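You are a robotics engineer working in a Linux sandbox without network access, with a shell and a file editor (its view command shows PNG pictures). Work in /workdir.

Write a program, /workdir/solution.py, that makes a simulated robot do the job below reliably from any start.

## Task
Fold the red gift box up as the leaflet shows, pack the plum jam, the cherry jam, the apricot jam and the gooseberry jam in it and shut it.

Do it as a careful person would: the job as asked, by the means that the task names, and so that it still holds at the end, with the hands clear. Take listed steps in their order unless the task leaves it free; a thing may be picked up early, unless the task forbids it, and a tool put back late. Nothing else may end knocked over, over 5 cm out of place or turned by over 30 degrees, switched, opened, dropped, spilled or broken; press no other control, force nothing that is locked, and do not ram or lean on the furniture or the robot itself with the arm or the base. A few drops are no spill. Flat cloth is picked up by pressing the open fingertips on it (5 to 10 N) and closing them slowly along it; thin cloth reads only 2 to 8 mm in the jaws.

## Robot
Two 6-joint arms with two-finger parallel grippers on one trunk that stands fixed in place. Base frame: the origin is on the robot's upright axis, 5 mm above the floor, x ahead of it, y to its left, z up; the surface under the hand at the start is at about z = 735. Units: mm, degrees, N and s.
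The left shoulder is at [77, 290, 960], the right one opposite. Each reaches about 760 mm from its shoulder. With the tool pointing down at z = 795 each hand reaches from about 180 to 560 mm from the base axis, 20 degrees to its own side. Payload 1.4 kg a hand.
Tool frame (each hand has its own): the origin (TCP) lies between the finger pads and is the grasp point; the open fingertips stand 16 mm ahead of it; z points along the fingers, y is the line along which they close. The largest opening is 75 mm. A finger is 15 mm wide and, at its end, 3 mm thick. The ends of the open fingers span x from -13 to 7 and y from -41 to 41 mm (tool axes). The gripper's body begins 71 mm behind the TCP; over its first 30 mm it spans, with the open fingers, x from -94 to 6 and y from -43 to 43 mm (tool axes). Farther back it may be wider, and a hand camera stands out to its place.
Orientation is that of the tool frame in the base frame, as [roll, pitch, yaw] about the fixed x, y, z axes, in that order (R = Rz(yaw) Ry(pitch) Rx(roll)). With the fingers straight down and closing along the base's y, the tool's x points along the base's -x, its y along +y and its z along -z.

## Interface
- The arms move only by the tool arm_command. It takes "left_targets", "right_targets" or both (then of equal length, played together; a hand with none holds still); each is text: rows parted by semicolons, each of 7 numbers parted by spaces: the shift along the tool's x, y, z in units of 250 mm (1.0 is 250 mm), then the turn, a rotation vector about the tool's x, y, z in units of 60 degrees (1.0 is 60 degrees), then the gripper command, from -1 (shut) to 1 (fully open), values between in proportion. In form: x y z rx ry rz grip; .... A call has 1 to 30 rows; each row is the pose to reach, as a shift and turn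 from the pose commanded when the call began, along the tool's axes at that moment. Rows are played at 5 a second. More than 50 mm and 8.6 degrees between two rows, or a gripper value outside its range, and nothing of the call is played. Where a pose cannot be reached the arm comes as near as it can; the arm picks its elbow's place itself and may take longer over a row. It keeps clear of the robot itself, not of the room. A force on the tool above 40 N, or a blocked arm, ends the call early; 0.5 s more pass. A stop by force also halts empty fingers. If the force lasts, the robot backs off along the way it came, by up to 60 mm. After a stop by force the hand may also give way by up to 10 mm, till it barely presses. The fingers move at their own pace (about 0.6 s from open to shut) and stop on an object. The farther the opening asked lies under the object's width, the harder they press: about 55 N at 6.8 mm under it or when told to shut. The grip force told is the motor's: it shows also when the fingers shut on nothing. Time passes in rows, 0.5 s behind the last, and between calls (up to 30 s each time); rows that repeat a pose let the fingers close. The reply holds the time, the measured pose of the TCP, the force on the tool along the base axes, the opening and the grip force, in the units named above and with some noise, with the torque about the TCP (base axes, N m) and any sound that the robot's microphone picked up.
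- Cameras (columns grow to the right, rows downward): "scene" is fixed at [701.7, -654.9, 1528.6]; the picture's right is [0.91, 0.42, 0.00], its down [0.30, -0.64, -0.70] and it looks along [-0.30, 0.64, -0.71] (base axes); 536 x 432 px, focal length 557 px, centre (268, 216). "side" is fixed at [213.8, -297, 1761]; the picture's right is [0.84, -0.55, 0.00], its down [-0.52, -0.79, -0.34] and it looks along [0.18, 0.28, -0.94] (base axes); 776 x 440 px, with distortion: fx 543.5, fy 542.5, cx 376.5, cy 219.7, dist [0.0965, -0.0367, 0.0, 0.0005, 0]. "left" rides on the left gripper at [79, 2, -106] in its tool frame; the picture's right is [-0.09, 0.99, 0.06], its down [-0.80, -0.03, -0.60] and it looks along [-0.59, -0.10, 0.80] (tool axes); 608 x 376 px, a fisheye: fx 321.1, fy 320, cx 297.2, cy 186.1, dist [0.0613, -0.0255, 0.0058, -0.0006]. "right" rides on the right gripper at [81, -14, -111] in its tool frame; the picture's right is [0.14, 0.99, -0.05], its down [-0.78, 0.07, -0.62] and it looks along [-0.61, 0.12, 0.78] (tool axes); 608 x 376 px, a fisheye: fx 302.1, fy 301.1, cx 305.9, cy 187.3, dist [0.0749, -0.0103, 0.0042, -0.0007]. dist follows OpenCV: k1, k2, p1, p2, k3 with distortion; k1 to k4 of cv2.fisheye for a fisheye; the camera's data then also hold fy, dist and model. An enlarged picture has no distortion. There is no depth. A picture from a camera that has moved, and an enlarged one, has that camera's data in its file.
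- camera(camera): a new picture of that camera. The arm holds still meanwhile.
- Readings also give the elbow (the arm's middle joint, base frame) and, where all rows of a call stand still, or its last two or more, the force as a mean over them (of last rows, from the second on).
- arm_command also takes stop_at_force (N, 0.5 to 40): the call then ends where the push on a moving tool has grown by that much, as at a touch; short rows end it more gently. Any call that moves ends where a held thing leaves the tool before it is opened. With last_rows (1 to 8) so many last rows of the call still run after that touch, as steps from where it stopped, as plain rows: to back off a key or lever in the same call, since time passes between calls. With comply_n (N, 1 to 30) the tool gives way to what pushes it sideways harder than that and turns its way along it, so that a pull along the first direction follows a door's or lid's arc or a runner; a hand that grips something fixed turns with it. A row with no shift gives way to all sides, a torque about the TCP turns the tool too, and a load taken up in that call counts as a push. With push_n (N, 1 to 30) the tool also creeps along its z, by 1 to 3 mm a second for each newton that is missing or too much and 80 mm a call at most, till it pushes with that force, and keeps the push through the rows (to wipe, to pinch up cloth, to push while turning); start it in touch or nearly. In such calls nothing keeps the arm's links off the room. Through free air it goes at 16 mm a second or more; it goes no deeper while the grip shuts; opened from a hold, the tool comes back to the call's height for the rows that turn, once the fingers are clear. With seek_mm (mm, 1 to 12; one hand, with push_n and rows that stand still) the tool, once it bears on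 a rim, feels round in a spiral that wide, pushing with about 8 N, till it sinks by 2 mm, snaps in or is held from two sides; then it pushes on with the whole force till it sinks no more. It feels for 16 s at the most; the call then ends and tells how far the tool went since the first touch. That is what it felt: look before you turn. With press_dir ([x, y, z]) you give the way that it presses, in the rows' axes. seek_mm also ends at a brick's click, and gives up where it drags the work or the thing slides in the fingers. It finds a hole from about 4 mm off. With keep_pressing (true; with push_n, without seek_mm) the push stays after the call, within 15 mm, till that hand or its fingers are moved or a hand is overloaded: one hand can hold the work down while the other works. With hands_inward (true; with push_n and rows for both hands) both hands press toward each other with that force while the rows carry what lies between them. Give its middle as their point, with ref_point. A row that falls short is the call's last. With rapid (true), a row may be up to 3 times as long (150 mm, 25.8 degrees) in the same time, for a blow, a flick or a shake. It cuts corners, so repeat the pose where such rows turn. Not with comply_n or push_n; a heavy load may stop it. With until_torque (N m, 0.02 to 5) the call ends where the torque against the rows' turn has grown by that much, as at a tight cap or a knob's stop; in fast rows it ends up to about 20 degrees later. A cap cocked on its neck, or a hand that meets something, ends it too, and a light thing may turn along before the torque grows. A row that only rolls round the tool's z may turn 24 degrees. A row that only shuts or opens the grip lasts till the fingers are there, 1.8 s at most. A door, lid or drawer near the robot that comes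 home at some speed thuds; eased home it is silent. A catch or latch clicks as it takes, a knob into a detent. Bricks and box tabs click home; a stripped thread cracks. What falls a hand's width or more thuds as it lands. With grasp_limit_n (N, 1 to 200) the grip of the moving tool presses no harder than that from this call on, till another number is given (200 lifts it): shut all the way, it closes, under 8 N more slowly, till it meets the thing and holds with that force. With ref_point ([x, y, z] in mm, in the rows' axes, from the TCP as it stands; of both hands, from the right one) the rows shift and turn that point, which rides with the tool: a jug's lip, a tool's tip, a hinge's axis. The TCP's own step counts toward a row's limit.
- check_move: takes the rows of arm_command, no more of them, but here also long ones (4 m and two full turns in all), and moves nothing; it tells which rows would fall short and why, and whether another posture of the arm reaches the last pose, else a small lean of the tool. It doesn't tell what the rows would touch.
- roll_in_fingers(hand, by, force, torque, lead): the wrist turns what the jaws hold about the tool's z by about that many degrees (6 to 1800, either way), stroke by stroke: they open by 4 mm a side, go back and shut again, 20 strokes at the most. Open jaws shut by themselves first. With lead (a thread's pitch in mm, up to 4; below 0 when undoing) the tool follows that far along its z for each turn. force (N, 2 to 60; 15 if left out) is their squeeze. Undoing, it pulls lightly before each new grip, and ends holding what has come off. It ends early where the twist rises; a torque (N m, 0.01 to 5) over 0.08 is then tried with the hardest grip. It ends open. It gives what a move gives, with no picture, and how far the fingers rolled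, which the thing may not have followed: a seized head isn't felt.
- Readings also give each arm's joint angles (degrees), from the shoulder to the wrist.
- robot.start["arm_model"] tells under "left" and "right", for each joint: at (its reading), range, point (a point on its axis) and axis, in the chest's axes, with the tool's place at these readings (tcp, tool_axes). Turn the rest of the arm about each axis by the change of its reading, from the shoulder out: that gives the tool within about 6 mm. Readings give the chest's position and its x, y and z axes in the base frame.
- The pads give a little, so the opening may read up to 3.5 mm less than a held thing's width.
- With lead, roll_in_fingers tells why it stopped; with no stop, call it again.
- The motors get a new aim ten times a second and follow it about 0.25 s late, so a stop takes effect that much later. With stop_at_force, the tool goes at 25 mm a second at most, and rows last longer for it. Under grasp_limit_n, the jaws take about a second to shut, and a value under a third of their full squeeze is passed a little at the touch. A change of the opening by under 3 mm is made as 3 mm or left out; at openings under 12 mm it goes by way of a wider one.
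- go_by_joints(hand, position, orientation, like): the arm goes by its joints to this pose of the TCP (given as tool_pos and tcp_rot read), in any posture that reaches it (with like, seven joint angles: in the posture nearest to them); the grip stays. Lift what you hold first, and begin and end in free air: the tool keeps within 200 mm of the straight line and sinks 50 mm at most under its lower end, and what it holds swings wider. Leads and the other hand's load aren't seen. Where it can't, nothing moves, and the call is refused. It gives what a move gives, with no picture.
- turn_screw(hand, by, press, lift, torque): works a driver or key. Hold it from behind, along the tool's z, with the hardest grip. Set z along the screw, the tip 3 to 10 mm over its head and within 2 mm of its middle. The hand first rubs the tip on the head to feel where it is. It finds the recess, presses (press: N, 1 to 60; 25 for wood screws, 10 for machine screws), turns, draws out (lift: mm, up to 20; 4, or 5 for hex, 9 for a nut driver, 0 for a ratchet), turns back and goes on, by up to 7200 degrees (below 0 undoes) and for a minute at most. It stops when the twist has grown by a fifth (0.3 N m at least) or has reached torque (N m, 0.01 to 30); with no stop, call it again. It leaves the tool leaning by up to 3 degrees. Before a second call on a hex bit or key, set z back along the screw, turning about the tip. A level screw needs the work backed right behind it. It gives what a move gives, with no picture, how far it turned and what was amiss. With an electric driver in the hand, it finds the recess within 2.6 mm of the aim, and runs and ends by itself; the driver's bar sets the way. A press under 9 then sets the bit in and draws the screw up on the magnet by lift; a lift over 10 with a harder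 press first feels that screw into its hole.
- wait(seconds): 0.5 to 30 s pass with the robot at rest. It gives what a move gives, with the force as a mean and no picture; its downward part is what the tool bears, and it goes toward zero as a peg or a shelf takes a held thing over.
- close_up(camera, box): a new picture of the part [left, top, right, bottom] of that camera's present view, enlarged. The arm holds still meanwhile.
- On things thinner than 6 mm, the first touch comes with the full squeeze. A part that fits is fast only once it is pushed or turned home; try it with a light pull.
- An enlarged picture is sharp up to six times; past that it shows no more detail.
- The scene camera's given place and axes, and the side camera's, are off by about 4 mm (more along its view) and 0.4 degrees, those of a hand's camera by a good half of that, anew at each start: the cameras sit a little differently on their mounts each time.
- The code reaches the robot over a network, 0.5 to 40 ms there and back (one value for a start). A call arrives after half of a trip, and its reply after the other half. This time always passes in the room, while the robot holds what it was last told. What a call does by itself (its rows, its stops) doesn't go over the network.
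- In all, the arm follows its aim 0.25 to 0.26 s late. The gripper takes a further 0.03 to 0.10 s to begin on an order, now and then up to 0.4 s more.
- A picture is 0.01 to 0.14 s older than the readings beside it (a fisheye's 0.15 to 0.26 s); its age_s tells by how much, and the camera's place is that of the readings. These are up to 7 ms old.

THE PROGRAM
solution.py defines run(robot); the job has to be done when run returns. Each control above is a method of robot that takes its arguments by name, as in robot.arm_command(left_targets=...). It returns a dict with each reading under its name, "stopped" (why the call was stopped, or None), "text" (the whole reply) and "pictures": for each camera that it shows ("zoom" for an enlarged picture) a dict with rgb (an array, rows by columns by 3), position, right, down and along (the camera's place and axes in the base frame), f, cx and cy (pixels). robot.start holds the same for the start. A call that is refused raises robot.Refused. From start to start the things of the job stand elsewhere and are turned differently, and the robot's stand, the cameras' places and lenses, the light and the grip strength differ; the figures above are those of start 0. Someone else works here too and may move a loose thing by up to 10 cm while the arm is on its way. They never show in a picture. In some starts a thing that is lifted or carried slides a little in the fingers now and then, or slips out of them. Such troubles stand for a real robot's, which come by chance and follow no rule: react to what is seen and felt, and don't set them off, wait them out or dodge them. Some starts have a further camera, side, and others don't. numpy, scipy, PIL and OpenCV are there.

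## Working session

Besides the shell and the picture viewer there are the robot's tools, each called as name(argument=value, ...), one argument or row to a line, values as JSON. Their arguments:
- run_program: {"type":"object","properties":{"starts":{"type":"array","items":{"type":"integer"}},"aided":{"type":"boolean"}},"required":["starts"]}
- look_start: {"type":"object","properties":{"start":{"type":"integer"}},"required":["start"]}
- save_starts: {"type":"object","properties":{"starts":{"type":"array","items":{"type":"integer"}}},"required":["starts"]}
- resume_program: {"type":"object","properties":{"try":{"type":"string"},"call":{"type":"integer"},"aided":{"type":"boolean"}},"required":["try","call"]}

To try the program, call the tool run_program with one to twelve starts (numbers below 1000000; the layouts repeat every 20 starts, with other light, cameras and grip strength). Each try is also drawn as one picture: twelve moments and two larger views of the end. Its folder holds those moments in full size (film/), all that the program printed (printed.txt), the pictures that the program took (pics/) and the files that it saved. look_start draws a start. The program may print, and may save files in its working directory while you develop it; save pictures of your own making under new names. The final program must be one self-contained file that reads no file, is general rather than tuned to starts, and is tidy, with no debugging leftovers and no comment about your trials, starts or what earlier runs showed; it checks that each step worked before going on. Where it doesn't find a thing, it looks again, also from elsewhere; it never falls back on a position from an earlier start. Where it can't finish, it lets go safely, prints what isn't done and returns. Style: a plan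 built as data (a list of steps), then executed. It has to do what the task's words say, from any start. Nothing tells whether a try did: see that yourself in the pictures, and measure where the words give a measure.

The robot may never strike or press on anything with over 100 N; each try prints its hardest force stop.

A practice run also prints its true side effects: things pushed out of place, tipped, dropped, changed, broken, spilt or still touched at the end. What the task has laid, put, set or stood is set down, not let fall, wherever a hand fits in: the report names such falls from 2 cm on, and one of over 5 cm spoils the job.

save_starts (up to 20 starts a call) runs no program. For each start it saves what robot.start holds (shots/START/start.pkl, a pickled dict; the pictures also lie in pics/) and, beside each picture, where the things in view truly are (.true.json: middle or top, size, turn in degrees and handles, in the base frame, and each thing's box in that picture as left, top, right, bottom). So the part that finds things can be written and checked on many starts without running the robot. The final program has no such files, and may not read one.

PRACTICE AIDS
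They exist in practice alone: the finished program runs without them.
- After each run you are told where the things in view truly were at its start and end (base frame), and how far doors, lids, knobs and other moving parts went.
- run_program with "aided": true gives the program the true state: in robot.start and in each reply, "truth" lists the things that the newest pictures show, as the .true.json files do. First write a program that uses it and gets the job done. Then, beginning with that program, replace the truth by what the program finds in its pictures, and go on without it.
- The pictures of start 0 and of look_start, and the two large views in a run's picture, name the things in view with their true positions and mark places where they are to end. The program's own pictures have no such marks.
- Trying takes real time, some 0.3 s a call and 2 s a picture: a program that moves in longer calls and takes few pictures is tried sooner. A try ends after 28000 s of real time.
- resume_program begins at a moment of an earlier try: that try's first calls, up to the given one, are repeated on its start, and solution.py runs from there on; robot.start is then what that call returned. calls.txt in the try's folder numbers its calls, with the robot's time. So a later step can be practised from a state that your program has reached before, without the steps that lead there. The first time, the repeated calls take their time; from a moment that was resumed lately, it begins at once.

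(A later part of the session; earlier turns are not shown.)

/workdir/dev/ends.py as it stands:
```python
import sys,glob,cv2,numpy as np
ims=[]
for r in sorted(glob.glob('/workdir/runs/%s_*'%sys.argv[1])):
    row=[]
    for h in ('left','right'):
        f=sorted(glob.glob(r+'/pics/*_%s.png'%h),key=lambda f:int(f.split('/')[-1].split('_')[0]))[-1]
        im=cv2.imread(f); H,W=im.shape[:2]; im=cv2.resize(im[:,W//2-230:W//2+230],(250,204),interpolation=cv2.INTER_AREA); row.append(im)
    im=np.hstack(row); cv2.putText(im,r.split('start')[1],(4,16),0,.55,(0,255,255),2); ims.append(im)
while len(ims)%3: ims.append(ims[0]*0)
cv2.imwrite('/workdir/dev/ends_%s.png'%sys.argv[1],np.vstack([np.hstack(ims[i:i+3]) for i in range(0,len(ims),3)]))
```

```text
truly, parts that move: red gift box back wall turns from 90 (shut) to 0 (open) degrees: -0 at the start, -0.9 to 90.8 on the way, 87.6 at the end; red gift box left side turns from 90 (shut) to 0 (open) degrees: 0 at the start, 0 to 140 on the way, 89.5 at the end; red gift box left back ear turns from 90 (shut) to 0 (open) degrees: 0 at the start, -11.1 to 172 on the way, 89.5 at the end; red gift box right side turns from 90 (shut) to 0 (open) degrees: 0 at the start, 0 to 142.9 on the way, 89.3 at the end; red gift box right back ear turns from 90 (shut) to 0 (open) degrees: 0 at the start, -18 to 172 on the way, 89.4 at the end; red gift box front wall turns from 90 (shut) to 0 (open) degrees: -0 at the start, -7.9 to 92.3 on the way, 89.4 at the end; red gift box lid turns from 90 (shut) to 0 (open) degrees: -0 at the start, -0.1 to 92.4 on the way, 92.4 at the end; red gift box wall top turns from 90 (shut) to 0 (open) degrees: -0 at the start, -0.3 to 90.8 on the way, 88.8 at the end
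raise the left side: the right arm stopped: stopped in row 1 (right hand): the arm was blocked (hand on something outside); the commanded pose is now the measured one
The box is folded, packed and shut.

start 4013: the program ran to its end; ended at 2326 s after 1330 calls; force stops 0; side effects: none; picture: runs/107_start4013/film.png
truly, at the start (base frame, mm): red gift box middle [421.0, -75.0, 748.0], turned 154.0 degrees; plum jam middle [645.0, -130.0, 775.0], turned -76.0 degrees; red gift box inside top [421.0, -77.0, 750.0], turned 154.0 degrees; cherry jam middle [621.0, -183.0, 775.0], turned -26.0 degrees; apricot jam middle [591.0, -260.0, 775.0], turned -44.0 degrees; gooseberry jam middle [670.0, -44.0, 775.0], turned 114.0 degrees; red gift box back wall middle [376.0, -167.0, 748.0], turned to -0.0 degrees (shut 90.0, open 0.0); red gift box lid middle [333.0, -254.0, 748.0], turned to -0.0 degrees (shut 90.0, open 0.0); red gift box right side middle [316.0, -24.0, 748.0], turned to 0.0 degrees (shut 90.0, open 0.0); red gift box right lid wing middle [237.0, -210.0, 748.0], turned to 0.0 degrees (shut 90.0, open 0.0); red gift box right back ear middle [271.0, -115.0, 748.0], turned to 0.0 degrees (shut 90.0, open 0.0); red gift box right front ear middle [362.0, 68.0, 748.0], turned to -0.0 degrees (shut 90.0, open 0.0); red gift box left lid wing middle [428.0, -304.0, 748.0], turned to 0.0 degrees (shut 90.0, open 0.0); red gift box left back ear middle [481.0, -218.0, 748.0], turned to 0.0 degrees (shut 90.0, open 0.0); red gift box lid flap middle [293.0, -337.0, 748.0], turned to 0.0 degrees (shut 90.0, open 0.0); red gift box left side middle [527.0, -127.0, 748.0], turned to 0.0 degrees (shut 90.0, open 0.0)
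truly, at the end (base frame, mm): red gift box middle [369.0, -29.0, 748.0], turned 171.0 degrees; plum jam middle [331.0, -55.0, 771.0], turned -6.0 degrees; red gift box inside top [369.0, -30.0, 750.0], turned 171.0 degrees; cherry jam middle [399.0, -70.0, 771.0], turned 72.0 degrees; apricot jam middle [336.0, -7.0, 771.0], turned 26.0 degrees; gooseberry jam middle [402.0, -13.0, 771.0], turned 129.0 degrees; red gift box back wall middle [357.0, -105.0, 774.0], turned to 87.5 degrees (shut 90.0, open 0.0); red gift box right back ear middle [295.0, -91.0, 774.0], turned to 89.4 degrees (shut 90.0, open 0.0); red gift box left back ear middle [420.0, -111.0, 774.0], turned to 89.4 degrees (shut 90.0, open 0.0); red gift box right front ear middle [319.0, 54.0, 774.0], turned to 89.6 degrees (shut 90.0, open 0.0); red gift box wall top middle [381.0, 44.0, 800.0], turned to 89.1 degrees (shut 90.0, open 0.0); red gift box lid middle [368.0, -36.0, 800.0], turned to 92.1 degrees (shut 90.0, open 0.0); red gift box front wall middle [381.0, 47.0, 774.0], turned to 89.4 degrees (shut 90.0, open 0.0)
truly, parts that move: red gift box back wall turns from 90 (shut) to 0 (open) degrees: -0 at the start, -0.4 to 90.8 on the way, 87.5 at the end; red gift box lid turns from 90 (shut) to 0 (open) degrees: -0 at the start, -0.2 to 92.1 on the way, 92.1 at the end; red gift box right side turns from 90 (shut) to 0 (open) degrees: 0 at the start, 0 to 140.1 on the way, 89.6 at the end; red gift box right lid wing turns from 90 (shut) to 0 (open) degrees: 0 at the start, 0 to 172 on the way, 98.6 at the end; red gift box right back ear turns from 90 (shut) to 0 (open) degrees: 0 at the start, -11.3 to 172 on the way, 89.4 at the end; red gift box right front ear turns from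 90 (shut) to 0 (open) degrees: -0 at the start, -11.4 to 135.9 on the way, 89.6 at the end; red gift box left lid wing turns from 90 (shut) to 0 (open) degrees: 0 at the start, 0 to 172 on the way, 98.6 at the end; red gift box left back ear turns from 90 (shut) to 0 (open) degrees: 0 at the start, -11 to 172 on the way, 89.4 at the end
roll the front wall over till it locks: the creases are still too stiff
The box is folded, packed and shut.

start 4014: the program ran to its end; ended at 2521 s after 1376 calls; force stops 0; side effects: none; picture: runs/107_start4014/film.png
truly, at the start (base frame, mm): red gift box middle [258.0, 101.0, 735.0], turned 176.0 degrees; plum jam middle [521.0, 6.0, 763.0], turned 99.0 degrees; red gift box inside top [257.0, 100.0, 737.0], turned 176.0 degrees; cherry jam middle [492.0, 224.0, 763.0], turned 63.0 degrees; apricot jam middle [514.0, 139.0, 763.0], turned -86.0 degrees; gooseberry jam middle [504.0, 81.0, 763.0], turned -111.0 degrees; red gift box back wall middle [250.0, -1.0, 735.0], turned to -0.0 degrees (shut 90.0, open 0.0); red gift box lid middle [243.0, -98.0, 735.0], turned to 0.0 degrees (shut 90.0, open 0.0); red gift box left back ear middle [367.0, -9.0, 735.0], turned to 0.0 degrees (shut 90.0, open 0.0); red gift box left lid wing middle [349.0, -108.0, 735.0], turned to 0.0 degrees (shut 90.0, open 0.0); red gift box wall top middle [267.0, 232.0, 735.0], turned to -0.0 degrees (shut 90.0, open 0.0); red gift box inner wall middle [269.0, 260.0, 735.0], turned to -0.0 degrees (shut 90.0, open 0.0); red gift box front wall middle [265.0, 203.0, 735.0], turned to -0.0 degrees (shut 90.0, open 0.0); red gift box right back ear middle [134.0, 8.0, 735.0], turned to 0.0 degrees (shut 90.0, open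 0.0); red gift box left front ear middle [382.0, 195.0, 735.0], turned to -0.0 degrees (shut 90.0, open 0.0); red gift box right lid wing middle [137.0, -93.0, 735.0], turned to 0.0 degrees (shut 90.0, open 0.0)
truly, at the end (base frame, mm): red gift box middle [364.0, -13.0, 735.0], turned 174.0 degrees; plum jam middle [326.0, -32.0, 757.0], turned 45.0 degrees; red gift box inside top [364.0, -14.0, 737.0], turned 174.0 degrees; cherry jam middle [388.0, -41.0, 757.0], turned -22.0 degrees; apricot jam middle [328.0, 26.0, 757.0], turned -128.0 degrees; gooseberry jam middle [391.0, 2.0, 757.0], turned -60.0 degrees; red gift box back wall middle [356.0, -90.0, 761.0], turned to 87.7 degrees (shut 90.0, open 0.0); red gift box right back ear middle [294.0, -79.0, 761.0], turned to 89.5 degrees (shut 90.0, open 0.0); red gift box left back ear middle [420.0, -92.0, 761.0], turned to 89.5 degrees (shut 90.0, open 0.0); red gift box right front ear middle [310.0, 67.0, 761.0], turned to 89.6 degrees (shut 90.0, open 0.0); red gift box wall top middle [372.0, 61.0, 787.0], turned to 81.9 degrees (shut 90.0, open 0.0); red gift box front wall middle [372.0, 64.0, 761.0], turned to 89.5 degrees (shut 90.0, open 0.0); red gift box inner wall middle [371.0, 57.0, 762.0], turned to 97.3 degrees (shut 90.0, open 0.0); red gift box lid flap middle [371.0, 52.0, 765.0], turned to 87.4 degrees (shut 90.0, open 0.0); jam board middle [505.0, 124.0, 738.0], turned -87.0 degrees
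truly, parts that move: red gift box back wall turns from 90 (shut) to 0 (open) degrees: -0 at the start, -2.1 to 90.8 on the way, 87.7 at the end; red gift box lid turns from 90 (shut) to 0 (open) degrees: 0 at the start, -0.1 to 92.3 on the way, 92.3 at the end; red gift box left back ear turns from 90 (shut) to 0 (open) degrees: 0 at the start, -13.6 to 172 on the way, 89.5 at the end; red gift box left lid wing turns from 90 (shut) to 0 (open) degrees: 0 at the start, 0 to 172 on the way, 99.1 at the end; red gift box wall top turns from 90 (shut) to 0 (open) degrees: -0 at the start, -9.5 to 88 on the way, 81.9 at the end; red gift box inner wall turns from 90 (shut) to 0 (open) degrees: -0 at the start, -0 to 125.1 on the way, 97.3 at the end; red gift box front wall turns from 90 (shut) to 0 (open) degrees: -0 at the start, -1.5 to 92.3 on the way, 89.5 at the end; red gift box right back ear turns from 90 (shut) to 0 (open) degrees: 0 at the start, -12 to 172 on the way, 89.5 at the end
roll the front wall over till it locks: the tabs don't click home
roll the front wall over till it locks: the creases are still too stiff
The box is folded, packed and shut.

start 4015: the program ran to its end; ended at 2621 s after 1452 calls; force stops 0; side effects: none; picture: runs/107_start4015/film.png
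truly, at the start (base frame, mm): red gift box middle [425.0, 3.0, 733.0], turned 177.0 degrees; plum jam middle [651.0, -5.0, 760.0], turned 67.0 degrees; red gift box inside top [425.0, 1.0, 735.0], turned 177.0 degrees; cherry jam middle [626.0, -93.0, 760.0], turned -158.0 degrees; apricot jam middle [653.0, 79.0, 760.0], turned 142.0 degrees; gooseberry jam middle [634.0, -163.0, 760.0], turned -135.0 degrees; red gift box right back ear middle [302.0, -92.0, 733.0], turned to 0.0 degrees (shut 90.0, open 0.0); red gift box right front ear middle [314.0, 112.0, 733.0], turned to -0.0 degrees (shut 90.0, open 0.0); red gift box right lid wing middle [307.0, -193.0, 733.0], turned to 0.0 degrees (shut 90.0, open 0.0); red gift box inner wall middle [434.0, 162.0, 733.0], turned to -0.0 degrees (shut 90.0, open 0.0); red gift box wall top middle [432.0, 134.0, 733.0], turned to -0.0 degrees (shut 90.0, open 0.0); red gift box front wall middle [431.0, 105.0, 733.0], turned to -0.0 degrees (shut 90.0, open 0.0); red gift box back wall middle [419.0, -99.0, 733.0], turned to -0.0 degrees (shut 90.0, open 0.0); red gift box lid middle [414.0, -196.0, 733.0], turned to 0.0 degrees (shut 90.0, open 0.0); red gift box right side middle [308.0, 9.0, 733.0], turned to 0.0 degrees (shut 90.0, open 0.0); red gift box lid flap middle [408.0, -288.0, 733.0], turned to 0.0 degrees (shut 90.0, open 0.0)
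truly, at the end (base frame, mm): red gift box middle [381.0, 16.0, 733.0], turned -177.0 degrees; plum jam middle [342.0, -20.0, 756.0], turned 163.0 degrees; red gift box inside top [381.0, 15.0, 735.0], turned -177.0 degrees; cherry jam middle [411.0, -16.0, 756.0], turned 13.0 degrees; apricot jam middle [339.0, 46.0, 756.0], turned 62.0 degrees; gooseberry jam middle [421.0, 30.0, 756.0], turned -90.0 degrees; red gift box wall top middle [377.0, 90.0, 784.0], turned to 86.1 degrees (shut 90.0, open 0.0); red gift box right front ear middle [315.0, 87.0, 759.0], turned to 89.6 degrees (shut 90.0, open 0.0); red gift box front wall middle [377.0, 93.0, 759.0], turned to 89.4 degrees (shut 90.0, open 0.0); red gift box inner wall middle [378.0, 86.0, 759.0], turned to 93.1 degrees (shut 90.0, open 0.0); red gift box lid flap middle [378.0, 81.0, 765.0], turned to 87.9 degrees (shut 90.0, open 0.0); red gift box left front ear middle [439.0, 92.0, 758.0], turned to 89.6 degrees (shut 90.0, open 0.0); red gift box right back ear middle [321.0, -60.0, 759.0], turned to 89.4 degrees (shut 90.0, open 0.0); red gift box back wall middle [384.0, -61.0, 759.0], turned to 87.5 degrees (shut 90.0, open 0.0)
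truly, parts that move: red gift box right back ear turns from 90 (shut) to 0 (open) degrees: 0 at the start, -11.6 to 172 on the way, 89.4 at the end; red gift box right front ear turns from 90 (shut) to 0 (open) degrees: -0 at the start, -11.6 to 139.4 on the way, 89.6 at the end; red gift box right lid wing turns from 90 (shut) to 0 (open) degrees: 0 at the start, 0 to 172 on the way, 98.8 at the end; red gift box inner wall turns from 90 (shut) to 0 (open) degrees: -0 at the start, -0 to 123 on the way, 93.1 at the end; red gift box wall top turns from 90 (shut) to 0 (open) degrees: -0 at the start, -0.2 to 89.5 on the way, 86.1 at the end; red gift box front wall turns from 90 (shut) to 0 (open) degrees: -0 at the start, -1.5 to 92.4 on the way, 89.4 at the end; red gift box back wall turns from 90 (shut) to 0 (open) degrees: -0 at the start, -1.2 to 90.8 on the way, 87.5 at the end; red gift box lid turns from 90 (shut) to 0 (open) degrees: 0 at the start, -0.1 to 91.6 on the way, 91.6 at the end
roll the front wall over till it locks: the creases are still too stiff
The box is folded, packed and shut.

start 4016: the program ran to its end; ended at 2174 s after 1215 calls; force stops 0; side effects: none; picture: runs/107_start4016/film.png
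truly, at the start (base frame, mm): red gift box middle [386.0, -31.0, 736.0], turned 179.0 degrees; plum jam middle [597.0, -182.0, 763.0], turned 37.0 degrees; red gift box inside top [386.0, -33.0, 738.0], turned 179.0 degrees; cherry jam middle [645.0, -10.0, 763.0], turned -122.0 degrees; apricot jam middle [617.0, -100.0, 763.0], turned 0.0 degrees; gooseberry jam middle [566.0, -290.0, 763.0], turned -155.0 degrees; red gift box lid middle [381.0, -230.0, 736.0], turned to 0.0 degrees (shut 90.0, open 0.0); red gift box right lid wing middle [275.0, -231.0, 736.0], turned to 0.0 degrees (shut 90.0, open 0.0); red gift box lid flap middle [379.0, -323.0, 736.0], turned to 0.0 degrees (shut 90.0, open 0.0); red gift box back wall middle [384.0, -133.0, 736.0], turned to -0.0 degrees (shut 90.0, open 0.0); red gift box left lid wing middle [488.0, -236.0, 736.0], turned to 0.0 degrees (shut 90.0, open 0.0); red gift box right back ear middle [267.0, -130.0, 736.0], turned to 0.0 degrees (shut 90.0, open 0.0); red gift box left back ear middle [501.0, -136.0, 736.0], turned to 0.0 degrees (shut 90.0, open 0.0); red gift box right side middle [269.0, -28.0, 736.0], turned to 0.0 degrees (shut 90.0, open 0.0); red gift box left side middle [504.0, -34.0, 736.0], turned to 0.0 degrees (shut 90.0, open 0.0); jam board middle [613.0, -151.0, 739.0], turned -106.0 degrees
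truly, at the end (base frame, mm): red gift box middle [368.0, 56.0, 736.0], turned 176.0 degrees; plum jam middle [323.0, 16.0, 759.0], turned 46.0 degrees; red gift box inside top [368.0, 54.0, 738.0], turned 176.0 degrees; cherry jam middle [390.0, 28.0, 759.0], turned -131.0 degrees; apricot jam middle [333.0, 70.0, 759.0], turned 96.0 degrees; gooseberry jam middle [397.0, 75.0, 759.0], turned -137.0 degrees; red gift box wall top middle [373.0, 129.0, 787.0], turned to 89.5 degrees (shut 90.0, open 0.0); red gift box right front ear middle [311.0, 133.0, 762.0], turned to 89.6 degrees (shut 90.0, open 0.0); red gift box front wall middle [373.0, 132.0, 762.0], turned to 89.4 degrees (shut 90.0, open 0.0); red gift box inner wall middle [373.0, 125.0, 762.0], turned to 89.7 degrees (shut 90.0, open 0.0); red gift box lid flap middle [372.0, 121.0, 767.0], turned to 87.5 degrees (shut 90.0, open 0.0); red gift box left front ear middle [435.0, 125.0, 762.0], turned to 89.6 degrees (shut 90.0, open 0.0); red gift box right side middle [276.0, 62.0, 762.0], turned to 89.5 degrees (shut 90.0, open 0.0); red gift box right lid wing middle [284.0, 58.0, 769.0], turned to 99.2 degrees (shut 90.0, open 0.0); red gift box lid middle [367.0, 49.0, 788.0], turned to 92.1 degrees (shut 90.0, open 0.0)
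truly, parts that move: red gift box lid turns from 90 (shut) to 0 (open) degrees: 0 at the start, -0.2 to 92.2 on the way, 92.1 at the end; red gift box right lid wing turns from 90 (shut) to 0 (open) degrees: 0 at the start, 0 to 172 on the way, 99.2 at the end; red gift box lid flap turns from 90 (shut) to 0 (open) degrees: 0 at the start, 0 to 117.8 on the way, 87.5 at the end; red gift box back wall turns from 90 (shut) to 0 (open) degrees: -0 at the start, -1.2 to 90.8 on the way, 87.5 at the end; red gift box left lid wing turns from 90 (shut) to 0 (open) degrees: 0 at the start, 0 to 172 on the way, 99.2 at the end; red gift box right back ear turns from 90 (shut) to 0 (open) degrees: 0 at the start, -15 to 172 on the way, 89.4 at the end; red gift box left back ear turns from 90 (shut) to 0 (open) degrees: 0 at the start, -13.2 to 172 on the way, 89.5 at the end; red gift box right side turns from 90 (shut) to 0 (open) degrees: 0 at the start, 0 to 141.8 on the way, 89.5 at the end
The box is folded, packed and shut.

start 4017: the program ran to its end; ended at 2165 s after 1255 calls; force stops 0; side effects: none; picture: runs/107_start4017/film.png
truly, at the start (base frame, mm): red gift box middle [267.0, -5.0, 747.0], turned 175.0 degrees; plum jam middle [469.0, -108.0, 775.0], turned -30.0 degrees; red gift box inside top [267.0, -7.0, 749.0], turned 175.0 degrees; cherry jam middle [484.0, -193.0, 775.0], turned 9.0 degrees; apricot jam middle [485.0, -245.0, 775.0], turned 151.0 degrees; gooseberry jam middle [509.0, -343.0, 775.0], turned -170.0 degrees; red gift box lid flap middle [243.0, -296.0, 747.0], turned to 0.0 degrees (shut 90.0, open 0.0); red gift box lid middle [250.0, -204.0, 747.0], turned to 0.0 degrees (shut 90.0, open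 0.0); red gift box left lid wing middle [356.0, -216.0, 747.0], turned to 0.0 degrees (shut 90.0, open 0.0); red gift box right lid wing middle [144.0, -198.0, 747.0], turned to 0.0 degrees (shut 90.0, open 0.0); red gift box back wall middle [258.0, -107.0, 747.0], turned to -0.0 degrees (shut 90.0, open 0.0); red gift box left back ear middle [375.0, -116.0, 747.0], turned to 0.0 degrees (shut 90.0, open 0.0); red gift box right back ear middle [142.0, -97.0, 747.0], turned to 0.0 degrees (shut 90.0, open 0.0); red gift box inner wall middle [280.0, 154.0, 747.0], turned to -0.0 degrees (shut 90.0, open 0.0); jam board middle [493.0, -210.0, 750.0], turned 102.0 degrees; red gift box wall top middle [278.0, 125.0, 747.0], turned to -0.0 degrees (shut 90.0, open 0.0)
truly, at the end (base frame, mm): red gift box middle [340.0, 19.0, 747.0], turned 175.0 degrees; plum jam middle [297.0, -12.0, 770.0], turned -36.0 degrees; red gift box inside top [339.0, 17.0, 749.0], turned 175.0 degrees; cherry jam middle [366.0, -16.0, 770.0], turned -97.0 degrees; apricot jam middle [300.0, 45.0, 770.0], turned -147.0 degrees; gooseberry jam middle [369.0, 37.0, 770.0], turned -104.0 degrees; jam board middle [496.0, -210.0, 750.0], turned 101.0 degrees; red gift box wall top middle [346.0, 92.0, 798.0], turned to 89.8 degrees (shut 90.0, open 0.0); red gift box right front ear middle [284.0, 98.0, 773.0], turned to 89.6 degrees (shut 90.0, open 0.0); red gift box front wall middle [347.0, 95.0, 773.0], turned to 89.4 degrees (shut 90.0, open 0.0); red gift box inner wall middle [346.0, 88.0, 773.0], turned to 89.4 degrees (shut 90.0, open 0.0); red gift box lid flap middle [346.0, 84.0, 774.0], turned to 86.4 degrees (shut 90.0, open 0.0); red gift box left front ear middle [409.0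, 86.0, 773.0], turned to 89.6 degrees (shut 90.0, open 0.0); red gift box back wall middle [332.0, -58.0, 773.0], turned to 87.6 degrees (shut 90.0, open 0.0); red gift box right back ear middle [270.0, -48.0, 773.0], turned to 89.5 degrees (shut 90.0, open 0.0); red gift box left back ear middle [396.0, -60.0, 773.0], turned to 89.4 degrees (shut 90.0, open 0.0)
truly, parts that move: red gift box lid flap turns from 90 (shut) to 0 (open) degrees: 0 at the start, 0 to 107.9 on the way, 86.4 at the end; red gift box lid turns from 90 (shut) to 0 (open) degrees: 0 at the start, -0.1 to 93.4 on the way, 93.4 at the end; red gift box left lid wing turns from 90 (shut) to 0 (open) degrees: 0 at the start, 0 to 172 on the way, 99.1 at the end; red gift box right lid wing turns from 90 (shut) to 0 (open) degrees: 0 at the start, 0 to 172 on the way, 98.7 at the end; red gift box back wall turns from 90 (shut) to 0 (open) degrees: -0 at the start, -0.7 to 90.8 on the way, 87.6 at the end; red gift box left back ear turns from 90 (shut) to 0 (open) degrees: 0 at the start, -12.1 to 172 on the way, 89.4 at the end; red gift box right back ear turns from 90 (shut) to 0 (open) degrees: 0 at the start, -13.9 to 172 on the way, 89.5 at the end; red gift box inner wall turns from 90 (shut) to 0 (open) degrees: -0 at the start, -0 to 121.4 on the way, 89.4 at the end
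raise the right side: the left arm stopped: stopped in row 1 (left hand): the arm was blocked (hand on something outside); the commanded pose is now the measured one
raise the right side: the left arm stopped: stopped in row 1 (left hand): the arm was blocked; the commanded pose is now the measured one
The box is folded, packed and shut.

start 4018: the program ran to its end; ended at 2086 s after 1153 calls; force stops 0; side effects: none; picture: runs/107_start4018/film.png
truly, at the start (base frame, mm): red gift box middle [394.0, 39.0, 735.0], turned 173.0 degrees; plum jam middle [569.0, -99.0, 762.0], turned 50.0 degrees; red gift box inside top [393.0, 37.0, 737.0], turned 173.0 degrees; cherry jam middle [554.0, -194.0, 762.0], turned 14.0 degrees; apricot jam middle [562.0, -36.0, 762.0], turned 120.0 degrees; gooseberry jam middle [588.0, 46.0, 762.0], turned 38.0 degrees; red gift box lid middle [370.0, -159.0, 735.0], turned to 0.0 degrees (shut 90.0, open 0.0); red gift box front wall middle [406.0, 141.0, 735.0], turned to -0.0 degrees (shut 90.0, open 0.0); red gift box wall top middle [409.0, 169.0, 735.0], turned to -0.0 degrees (shut 90.0, open 0.0); red gift box inner wall middle [412.0, 197.0, 735.0], turned to -0.0 degrees (shut 90.0, open 0.0); red gift box right front ear middle [289.0, 155.0, 735.0], turned to -0.0 degrees (shut 90.0, open 0.0); red gift box lid flap middle [359.0, -251.0, 735.0], turned to 0.0 degrees (shut 90.0, open 0.0); red gift box right lid wing middle [264.0, -150.0, 735.0], turned to 0.0 degrees (shut 90.0, open 0.0); red gift box back wall middle [382.0, -63.0, 735.0], turned to -0.0 degrees (shut 90.0, open 0.0); red gift box left lid wing middle [475.0, -175.0, 735.0], turned to 0.0 degrees (shut 90.0, open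 0.0); red gift box right side middle [277.0, 53.0, 735.0], turned to 0.0 degrees (shut 90.0, open 0.0)
truly, at the end (base frame, mm): red gift box middle [365.0, -14.0, 735.0], turned 176.0 degrees; plum jam middle [330.0, -42.0, 757.0], turned -51.0 degrees; red gift box inside top [365.0, -15.0, 737.0], turned 176.0 degrees; cherry jam middle [393.0, -46.0, 757.0], turned 98.0 degrees; apricot jam middle [324.0, 9.0, 757.0], turned -162.0 degrees; gooseberry jam middle [392.0, 19.0, 757.0], turned 10.0 degrees; red gift box back wall middle [360.0, -91.0, 761.0], turned to 87.7 degrees (shut 90.0, open 0.0); red gift box right back ear middle [297.0, -82.0, 761.0], turned to 89.9 degrees (shut 90.0, open 0.0); red gift box wall top middle [370.0, 60.0, 786.0], turned to 85.2 degrees (shut 90.0, open 0.0); red gift box left back ear middle [423.0, -91.0, 760.0], turned to 90.0 degrees (shut 90.0, open 0.0); red gift box right front ear middle [308.0, 64.0, 761.0], turned to 89.6 degrees (shut 90.0, open 0.0); red gift box front wall middle [370.0, 63.0, 761.0], turned to 89.5 degrees (shut 90.0, open 0.0); red gift box inner wall middle [370.0, 56.0, 762.0], turned to 93.9 degrees (shut 90.0, open 0.0); red gift box lid flap middle [369.0, 52.0, 761.0], turned to 85.7 degrees (shut 90.0, open 0.0)
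truly, parts that move: red gift box lid turns from 90 (shut) to 0 (open) degrees: 0 at the start, -0.1 to 94.1 on the way, 94.1 at the end; red gift box front wall turns from 90 (shut) to 0 (open) degrees: -0 at the start, -1.2 to 92 on the way, 89.5 at the end; red gift box wall top turns from 90 (shut) to 0 (open) degrees: -0 at the start, -0.2 to 86.2 on the way, 85.2 at the end; red gift box inner wall turns from 90 (shut) to 0 (open) degrees: -0 at the start, -0 to 121.5 on the way, 93.9 at the end; red gift box right front ear turns from 90 (shut) to 0 (open) degrees: -0 at the start, -18.5 to 137.6 on the way, 89.6 at the end; red gift box lid flap turns from 90 (shut) to 0 (open) degrees: 0 at the start, -0.9 to 115.6 on the way, 85.7 at the end; red gift box right lid wing turns from 90 (shut) to 0 (open) degrees: 0 at the start, 0 to 172 on the way, 98 at the end; red gift box back wall turns from 90 (shut) to 0 (open) degrees: -0 at the start, -1.3 to 90.8 on the way, 87.7 at the end
raise the left side: the right arm stopped: stopped in row 1 (right hand): the arm was blocked (hand on something outside); the commanded pose is now the measured one
roll the front wall over till it locks: the tabs don't click home
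The box is folded, packed and shut.

start 4019: the program ran to its end; ended at 2228 s after 1218 calls; force stops 0; side effects: none; picture: runs/107_start4019/film.png
truly, at the start (base frame, mm): red gift box middle [297.0, -62.0, 746.0], turned -179.0 degrees; plum jam middle [498.0, -173.0, 773.0], turned 39.0 degrees; red gift box inside top [297.0, -64.0, 748.0], turned -179.0 degrees; cherry jam middle [522.0, -250.0, 773.0], turned -131.0 degrees; apricot jam middle [538.0, -32.0, 773.0], turned -43.0 degrees; gooseberry jam middle [518.0, -101.0, 773.0], turned -26.0 degrees; red gift box lid middle [299.0, -262.0, 746.0], turned to 0.0 degrees (shut 90.0, open 0.0); red gift box front wall middle [296.0, 40.0, 746.0], turned to -0.0 degrees (shut 90.0, open 0.0); red gift box wall top middle [296.0, 69.0, 746.0], turned to -0.0 degrees (shut 90.0, open 0.0); red gift box inner wall middle [295.0, 97.0, 746.0], turned to -0.0 degrees (shut 90.0, open 0.0); red gift box back wall middle [298.0, -165.0, 746.0], turned to -0.0 degrees (shut 90.0, open 0.0); red gift box right front ear middle [179.0, 39.0, 746.0], turned to -0.0 degrees (shut 90.0, open 0.0); red gift box lid flap middle [300.0, -354.0, 746.0], turned to 0.0 degrees (shut 90.0, open 0.0); red gift box right lid wing middle [193.0, -266.0, 746.0], turned to 0.0 degrees (shut 90.0, open 0.0); red gift box left lid wing middle [406.0, -264.0, 746.0], turned to 0.0 degrees (shut 90.0, open 0.0); red gift box right side middle [180.0, -64.0, 746.0], turned to 0.0 degrees (shut 90.0, open 0.0)
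truly, at the end (base frame, mm): red gift box middle [364.0, 15.0, 746.0], turned 174.0 degrees; plum jam middle [325.0, -15.0, 768.0], turned 41.0 degrees; red gift box inside top [364.0, 13.0, 748.0], turned 174.0 degrees; cherry jam middle [391.0, -18.0, 768.0], turned 8.0 degrees; apricot jam middle [326.0, 49.0, 768.0], turned -77.0 degrees; gooseberry jam middle [396.0, 42.0, 768.0], turned -81.0 degrees; red gift box right front ear middle [309.0, 94.0, 772.0], turned to 89.6 degrees (shut 90.0, open 0.0); red gift box wall top middle [371.0, 88.0, 797.0], turned to 86.2 degrees (shut 90.0, open 0.0); red gift box front wall middle [372.0, 91.0, 772.0], turned to 89.4 degrees (shut 90.0, open 0.0); red gift box inner wall middle [371.0, 84.0, 772.0], turned to 93.0 degrees (shut 90.0, open 0.0); red gift box lid flap middle [370.0, 79.0, 777.0], turned to 87.7 degrees (shut 90.0, open 0.0); red gift box left front ear middle [433.0, 81.0, 772.0], turned to 89.6 degrees (shut 90.0, open 0.0); red gift box back wall middle [356.0, -63.0, 772.0], turned to 87.5 degrees (shut 90.0, open 0.0); red gift box right back ear middle [294.0, -52.0, 772.0], turned to 89.5 degrees (shut 90.0, open 0.0); red gift box left back ear middle [419.0, -65.0, 772.0], turned to 89.5 degrees (shut 90.0, open 0.0); jam board middle [524.0, -131.0, 749.0], turned -95.0 degrees
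truly, parts that move: red gift box lid turns from 90 (shut) to 0 (open) degrees: 0 at the start, -0.1 to 92 on the way, 92 at the end; red gift box front wall turns from 90 (shut) to 0 (open) degrees: -0 at the start, -6.9 to 93.3 on the way, 89.4 at the end; red gift box wall top turns from 90 (shut) to 0 (open) degrees: -0 at the start, -0.1 to 89.9 on the way, 86.2 at the end; red gift box inner wall turns from 90 (shut) to 0 (open) degrees: -0 at the start, -0 to 122.1 on the way, 93 at the end; red gift box back wall turns from 90 (shut) to 0 (open) degrees: -0 at the start, -1.9 to 90.8 on the way, 87.5 at the end; red gift box right front ear turns from 90 (shut) to 0 (open) degrees: -0 at the start, -14 to 136 on the way, 89.6 at the end; red gift box lid flap turns from 90 (shut) to 0 (open) degrees: 0 at the start, 0 to 114.8 on the way, 87.7 at the end; red gift box right lid wing turns from 90 (shut) to 0 (open) degrees: 0 at the start, 0 to 172 on the way, 98.7 at the end
roll the front wall over till it locks: the creases are still too stiff
The box is folded, packed and shut.
```

```bash
cd /workdir && cmp solution.py dev/final_107.py && echo same && python3 dev/ends.py 107 && ls dev/ends_107.png && wc solution.py
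```

```text
same
dev/ends_107.png
  2083  13319 106347 solution.py
```

View /workdir/dev/ends_107.png

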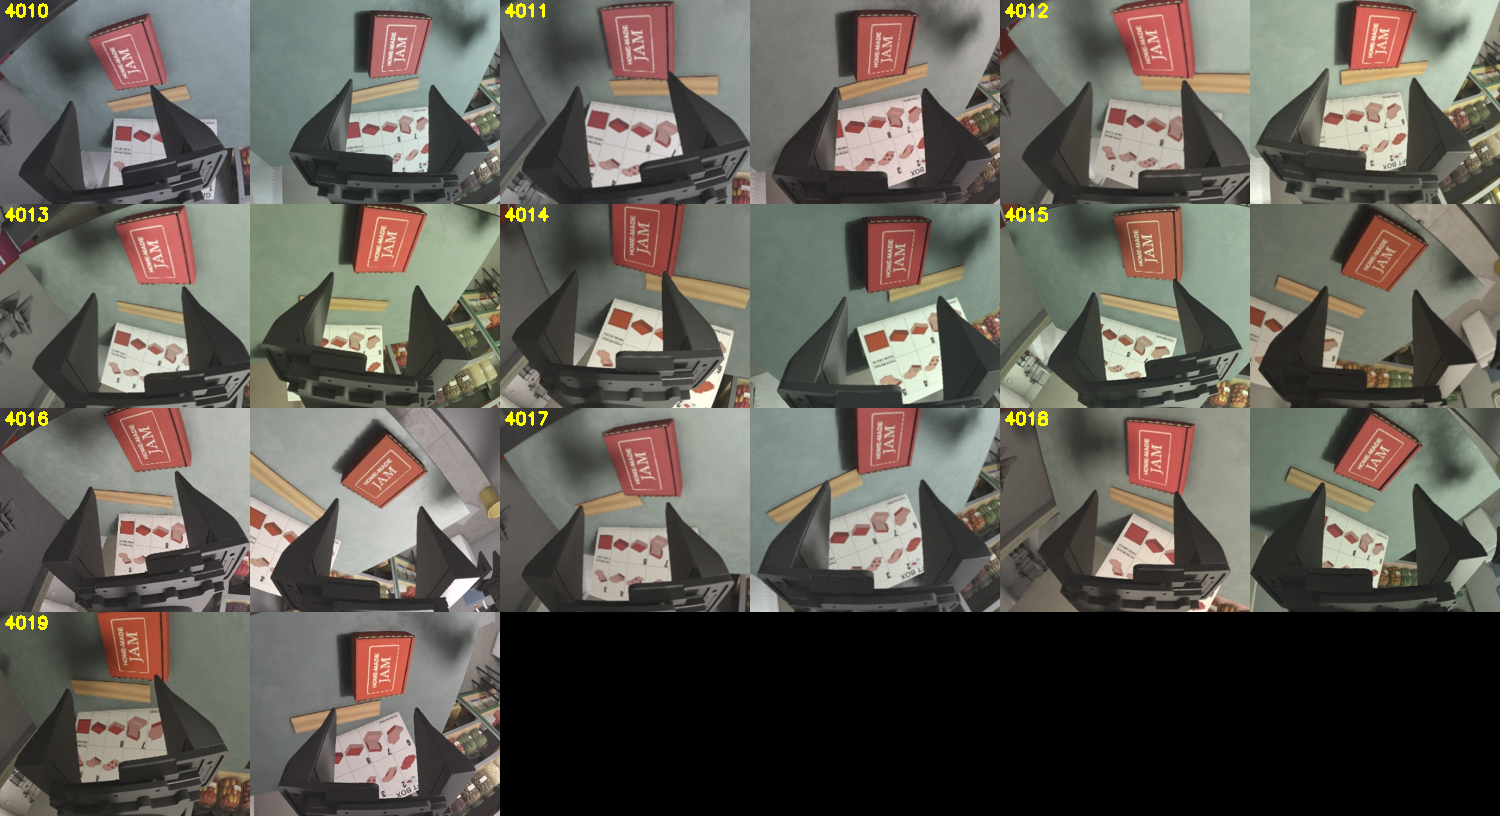

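run_program(
  starts=[4000,4001,4002,4003,4004,4005,4006,4007,4008,4009],
)

```text
start 4000: the program ran to its end; ended at 2206 s after 1227 calls; force stops 0; side effects: none; picture: runs/108_start4000/film.png
truly, at the start (base frame, mm): red gift box middle [324.0, 86.0, 736.0], turned 172.0 degrees; plum jam middle [549.0, 5.0, 762.0], turned -7.0 degrees; red gift box inside top [324.0, 84.0, 738.0], turned 172.0 degrees; cherry jam middle [508.0, -134.0, 762.0], turned -163.0 degrees; apricot jam middle [525.0, -67.0, 762.0], turned -78.0 degrees; gooseberry jam middle [574.0, 80.0, 762.0], turned -99.0 degrees; red gift box wall top middle [343.0, 216.0, 736.0], turned to -0.0 degrees (shut 90.0, open 0.0); red gift box inner wall middle [347.0, 244.0, 736.0], turned to -0.0 degrees (shut 90.0, open 0.0); red gift box front wall middle [339.0, 187.0, 736.0], turned to -0.0 degrees (shut 90.0, open 0.0); red gift box left front ear middle [455.0, 170.0, 736.0], turned to -0.0 degrees (shut 90.0, open 0.0); red gift box right front ear middle [223.0, 205.0, 736.0], turned to -0.0 degrees (shut 90.0, open 0.0); red gift box left side middle [440.0, 69.0, 736.0], turned to 0.0 degrees (shut 90.0, open 0.0); red gift box right side middle [208.0, 103.0, 736.0], turned to 0.0 degrees (shut 90.0, open 0.0); red gift box back wall middle [309.0, -15.0, 736.0], turned to -0.0 degrees (shut 90.0, open 0.0); red gift box left back ear middle [425.0, -32.0, 736.0], turned to 0.0 degrees (shut 90.0, open 0.0); red gift box right back ear middle [193.0, 3.0, 736.0], turned to 0.0 degrees (shut 90.0, open 0.0)
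truly, at the end (base frame, mm): red gift box middle [361.0, 15.0, 736.0], turned 175.0 degrees; plum jam middle [320.0, -18.0, 757.0], turned -6.0 degrees; red gift box inside top [361.0, 14.0, 738.0], turned 175.0 degrees; cherry jam middle [389.0, -20.0, 757.0], turned -66.0 degrees; apricot jam middle [322.0, 52.0, 757.0], turned -138.0 degrees; gooseberry jam middle [390.0, 48.0, 757.0], turned 173.0 degrees; red gift box wall top middle [368.0, 89.0, 788.0], turned to 85.0 degrees (shut 90.0, open 0.0); red gift box right front ear middle [305.0, 94.0, 762.0], turned to 89.6 degrees (shut 90.0, open 0.0); red gift box front wall middle [368.0, 92.0, 762.0], turned to 89.5 degrees (shut 90.0, open 0.0); red gift box inner wall middle [367.0, 85.0, 763.0], turned to 94.2 degrees (shut 90.0, open 0.0); red gift box lid flap middle [367.0, 81.0, 763.0], turned to 86.4 degrees (shut 90.0, open 0.0); red gift box left front ear middle [430.0, 83.0, 762.0], turned to 89.6 degrees (shut 90.0, open 0.0); red gift box back wall middle [355.0, -62.0, 762.0], turned to 87.7 degrees (shut 90.0, open 0.0); red gift box right back ear middle [292.0, -52.0, 762.0], turned to 90.3 degrees (shut 90.0, open 0.0); red gift box left back ear middle [418.0, -63.0, 762.0], turned to 89.6 degrees (shut 90.0, open 0.0)
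truly, parts that move: red gift box wall top turns from 90 (shut) to 0 (open) degrees: -0 at the start, -0.2 to 89.9 on the way, 85 at the end; red gift box inner wall turns from 90 (shut) to 0 (open) degrees: -0 at the start, -0 to 123.2 on the way, 94.2 at the end; red gift box front wall turns from 90 (shut) to 0 (open) degrees: -0 at the start, -1.4 to 91.8 on the way, 89.5 at the end; red gift box left front ear turns from 90 (shut) to 0 (open) degrees: -0 at the start, -14.2 to 136.5 on the way, 89.6 at the end; red gift box right front ear turns from 90 (shut) to 0 (open) degrees: -0 at the start, -17.1 to 128.3 on the way, 89.6 at the end; red gift box left side turns from 90 (shut) to 0 (open) degrees: 0 at the start, 0 to 141.4 on the way, 90 at the end; red gift box right side turns from 90 (shut) to 0 (open) degrees: 0 at the start, 0 to 142.2 on the way, 89.5 at the end; red gift box back wall turns from 90 (shut) to 0 (open) degrees: -0 at the start, -0.4 to 90.8 on the way, 87.7 at the end
raise the left side: the left arm stopped: stopped in row 1 (left hand): the arm was blocked (hand on something outside); the commanded pose is now the measured one
The box is folded, packed and shut.

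start 4001: the program ran to its end; ended at 2295 s after 1278 calls; force stops 0; side effects: none; picture: runs/108_start4001/film.png
truly, at the start (base frame, mm): red gift box middle [309.0, -135.0, 738.0], turned -174.0 degrees; plum jam middle [514.0, -102.0, 764.0], turned -155.0 degrees; red gift box inside top [309.0, -137.0, 739.0], turned -174.0 degrees; cherry jam middle [527.0, -22.0, 764.0], turned 135.0 degrees; apricot jam middle [500.0, -177.0, 764.0], turned 175.0 degrees; gooseberry jam middle [527.0, 50.0, 764.0], turned -23.0 degrees; red gift box inner wall middle [292.0, 23.0, 738.0], turned to -0.0 degrees (shut 90.0, open 0.0); red gift box wall top middle [295.0, -5.0, 738.0], turned to -0.0 degrees (shut 90.0, open 0.0); red gift box front wall middle [298.0, -34.0, 738.0], turned to -0.0 degrees (shut 90.0, open 0.0); red gift box left front ear middle [414.0, -21.0, 738.0], turned to -0.0 degrees (shut 90.0, open 0.0); red gift box right front ear middle [182.0, -46.0, 738.0], turned to -0.0 degrees (shut 90.0, open 0.0); red gift box back wall middle [320.0, -237.0, 738.0], turned to -0.0 degrees (shut 90.0, open 0.0); red gift box right back ear middle [204.0, -249.0, 738.0], turned to 0.0 degrees (shut 90.0, open 0.0); red gift box right side middle [193.0, -148.0, 738.0], turned to 0.0 degrees (shut 90.0, open 0.0); red gift box left side middle [426.0, -123.0, 738.0], turned to 0.0 degrees (shut 90.0, open 0.0); red gift box lid middle [331.0, -333.0, 738.0], turned to 0.0 degrees (shut 90.0, open 0.0)
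truly, at the end (base frame, mm): red gift box middle [364.0, 15.0, 738.0], turned 175.0 degrees; plum jam middle [329.0, -13.0, 758.0], turned 170.0 degrees; red gift box inside top [363.0, 14.0, 739.0], turned 175.0 degrees; cherry jam middle [393.0, -26.0, 758.0], turned -124.0 degrees; apricot jam middle [326.0, 32.0, 758.0], turned -106.0 degrees; gooseberry jam middle [397.0, 42.0, 758.0], turned -73.0 degrees; red gift box wall top middle [370.0, 89.0, 789.0], turned to 88.2 degrees (shut 90.0, open 0.0); red gift box right front ear middle [307.0, 94.0, 764.0], turned to 89.6 degrees (shut 90.0, open 0.0); red gift box front wall middle [370.0, 92.0, 764.0], turned to 89.4 degrees (shut 90.0, open 0.0); red gift box inner wall middle [369.0, 85.0, 764.0], turned to 91.0 degrees (shut 90.0, open 0.0); red gift box lid flap middle [369.0, 80.0, 767.0], turned to 87.0 degrees (shut 90.0, open 0.0); red gift box left front ear middle [432.0, 83.0, 764.0], turned to 89.6 degrees (shut 90.0, open 0.0); red gift box back wall middle [357.0, -62.0, 764.0], turned to 87.6 degrees (shut 90.0, open 0.0); red gift box right back ear middle [295.0, -53.0, 764.0], turned to 89.5 degrees (shut 90.0, open 0.0); red gift box left back ear middle [421.0, -63.0, 764.0], turned to 89.7 degrees (shut 90.0, open 0.0)
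truly, parts that move: red gift box inner wall turns from 90 (shut) to 0 (open) degrees: -0 at the start, -0.1 to 120.9 on the way, 91 at the end; red gift box wall top turns from 90 (shut) to 0 (open) degrees: -0 at the start, -0.1 to 89.7 on the way, 88.2 at the end; red gift box front wall turns from 90 (shut) to 0 (open) degrees: -0 at the start, -4 to 92.2 on the way, 89.4 at the end; red gift box left front ear turns from 90 (shut) to 0 (open) degrees: -0 at the start, -12.9 to 141.2 on the way, 89.6 at the end; red gift box right front ear turns from 90 (shut) to 0 (open) degrees: -0 at the start, -10.8 to 141.9 on the way, 89.6 at the end; red gift box back wall turns from 90 (shut) to 0 (open) degrees: -0 at the start, -2.8 to 90.8 on the way, 87.6 at the end; red gift box right back ear turns from 90 (shut) to 0 (open) degrees: 0 at the start, -10.8 to 172 on the way, 89.5 at the end; red gift box right side turns from 90 (shut) to 0 (open) degrees: 0 at the start, 0 to 139.8 on the way, 89.5 at the end
The box is folded, packed and shut.

start 4002: the program ran to its end; ended at 2543 s after 1440 calls; force stops 0; side effects: none; picture: runs/108_start4002/film.png
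truly, at the start (base frame, mm): red gift box middle [430.0, -27.0, 746.0], turned 171.0 degrees; plum jam middle [665.0, 123.0, 774.0], turned -128.0 degrees; red gift box inside top [430.0, -28.0, 748.0], turned 171.0 degrees; cherry jam middle [643.0, 38.0, 774.0], turned 130.0 degrees; apricot jam middle [658.0, -33.0, 774.0], turned -27.0 degrees; gooseberry jam middle [662.0, -140.0, 774.0], turned 88.0 degrees; red gift box right back ear middle [299.0, -109.0, 746.0], turned to 0.0 degrees (shut 90.0, open 0.0); red gift box right front ear middle [330.0, 93.0, 746.0], turned to -0.0 degrees (shut 90.0, open 0.0); red gift box right side middle [314.0, -8.0, 746.0], turned to 0.0 degrees (shut 90.0, open 0.0); red gift box back wall middle [414.0, -128.0, 746.0], turned to -0.0 degrees (shut 90.0, open 0.0); red gift box right lid wing middle [294.0, -210.0, 746.0], turned to 0.0 degrees (shut 90.0, open 0.0); red gift box front wall middle [446.0, 74.0, 746.0], turned to -0.0 degrees (shut 90.0, open 0.0); red gift box wall top middle [451.0, 103.0, 746.0], turned to -0.0 degrees (shut 90.0, open 0.0); red gift box lid middle [399.0, -223.0, 746.0], turned to 0.0 degrees (shut 90.0, open 0.0); red gift box inner wall middle [455.0, 131.0, 746.0], turned to -0.0 degrees (shut 90.0, open 0.0); red gift box lid flap middle [385.0, -315.0, 746.0], turned to 0.0 degrees (shut 90.0, open 0.0)
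truly, at the end (base frame, mm): red gift box middle [367.0, -16.0, 746.0], turned 168.0 degrees; plum jam middle [330.0, -33.0, 769.0], turned 124.0 degrees; red gift box inside top [367.0, -18.0, 748.0], turned 168.0 degrees; cherry jam middle [387.0, -47.0, 769.0], turned 123.0 degrees; apricot jam middle [332.0, 15.0, 769.0], turned 116.0 degrees; gooseberry jam middle [400.0, 1.0, 769.0], turned 146.0 degrees; red gift box back wall middle [352.0, -92.0, 772.0], turned to 88.0 degrees (shut 90.0, open 0.0); red gift box left back ear middle [414.0, -101.0, 772.0], turned to 89.5 degrees (shut 90.0, open 0.0); red gift box right back ear middle [290.0, -75.0, 772.0], turned to 89.5 degrees (shut 90.0, open 0.0); red gift box right front ear middle [321.0, 68.0, 772.0], turned to 89.6 degrees (shut 90.0, open 0.0); red gift box wall top middle [382.0, 56.0, 797.0], turned to 88.8 degrees (shut 90.0, open 0.0); red gift box front wall middle [383.0, 59.0, 772.0], turned to 89.4 degrees (shut 90.0, open 0.0); red gift box inner wall middle [381.0, 52.0, 772.0], turned to 90.4 degrees (shut 90.0, open 0.0); red gift box lid flap middle [380.0, 48.0, 775.0], turned to 87.3 degrees (shut 90.0, open 0.0)
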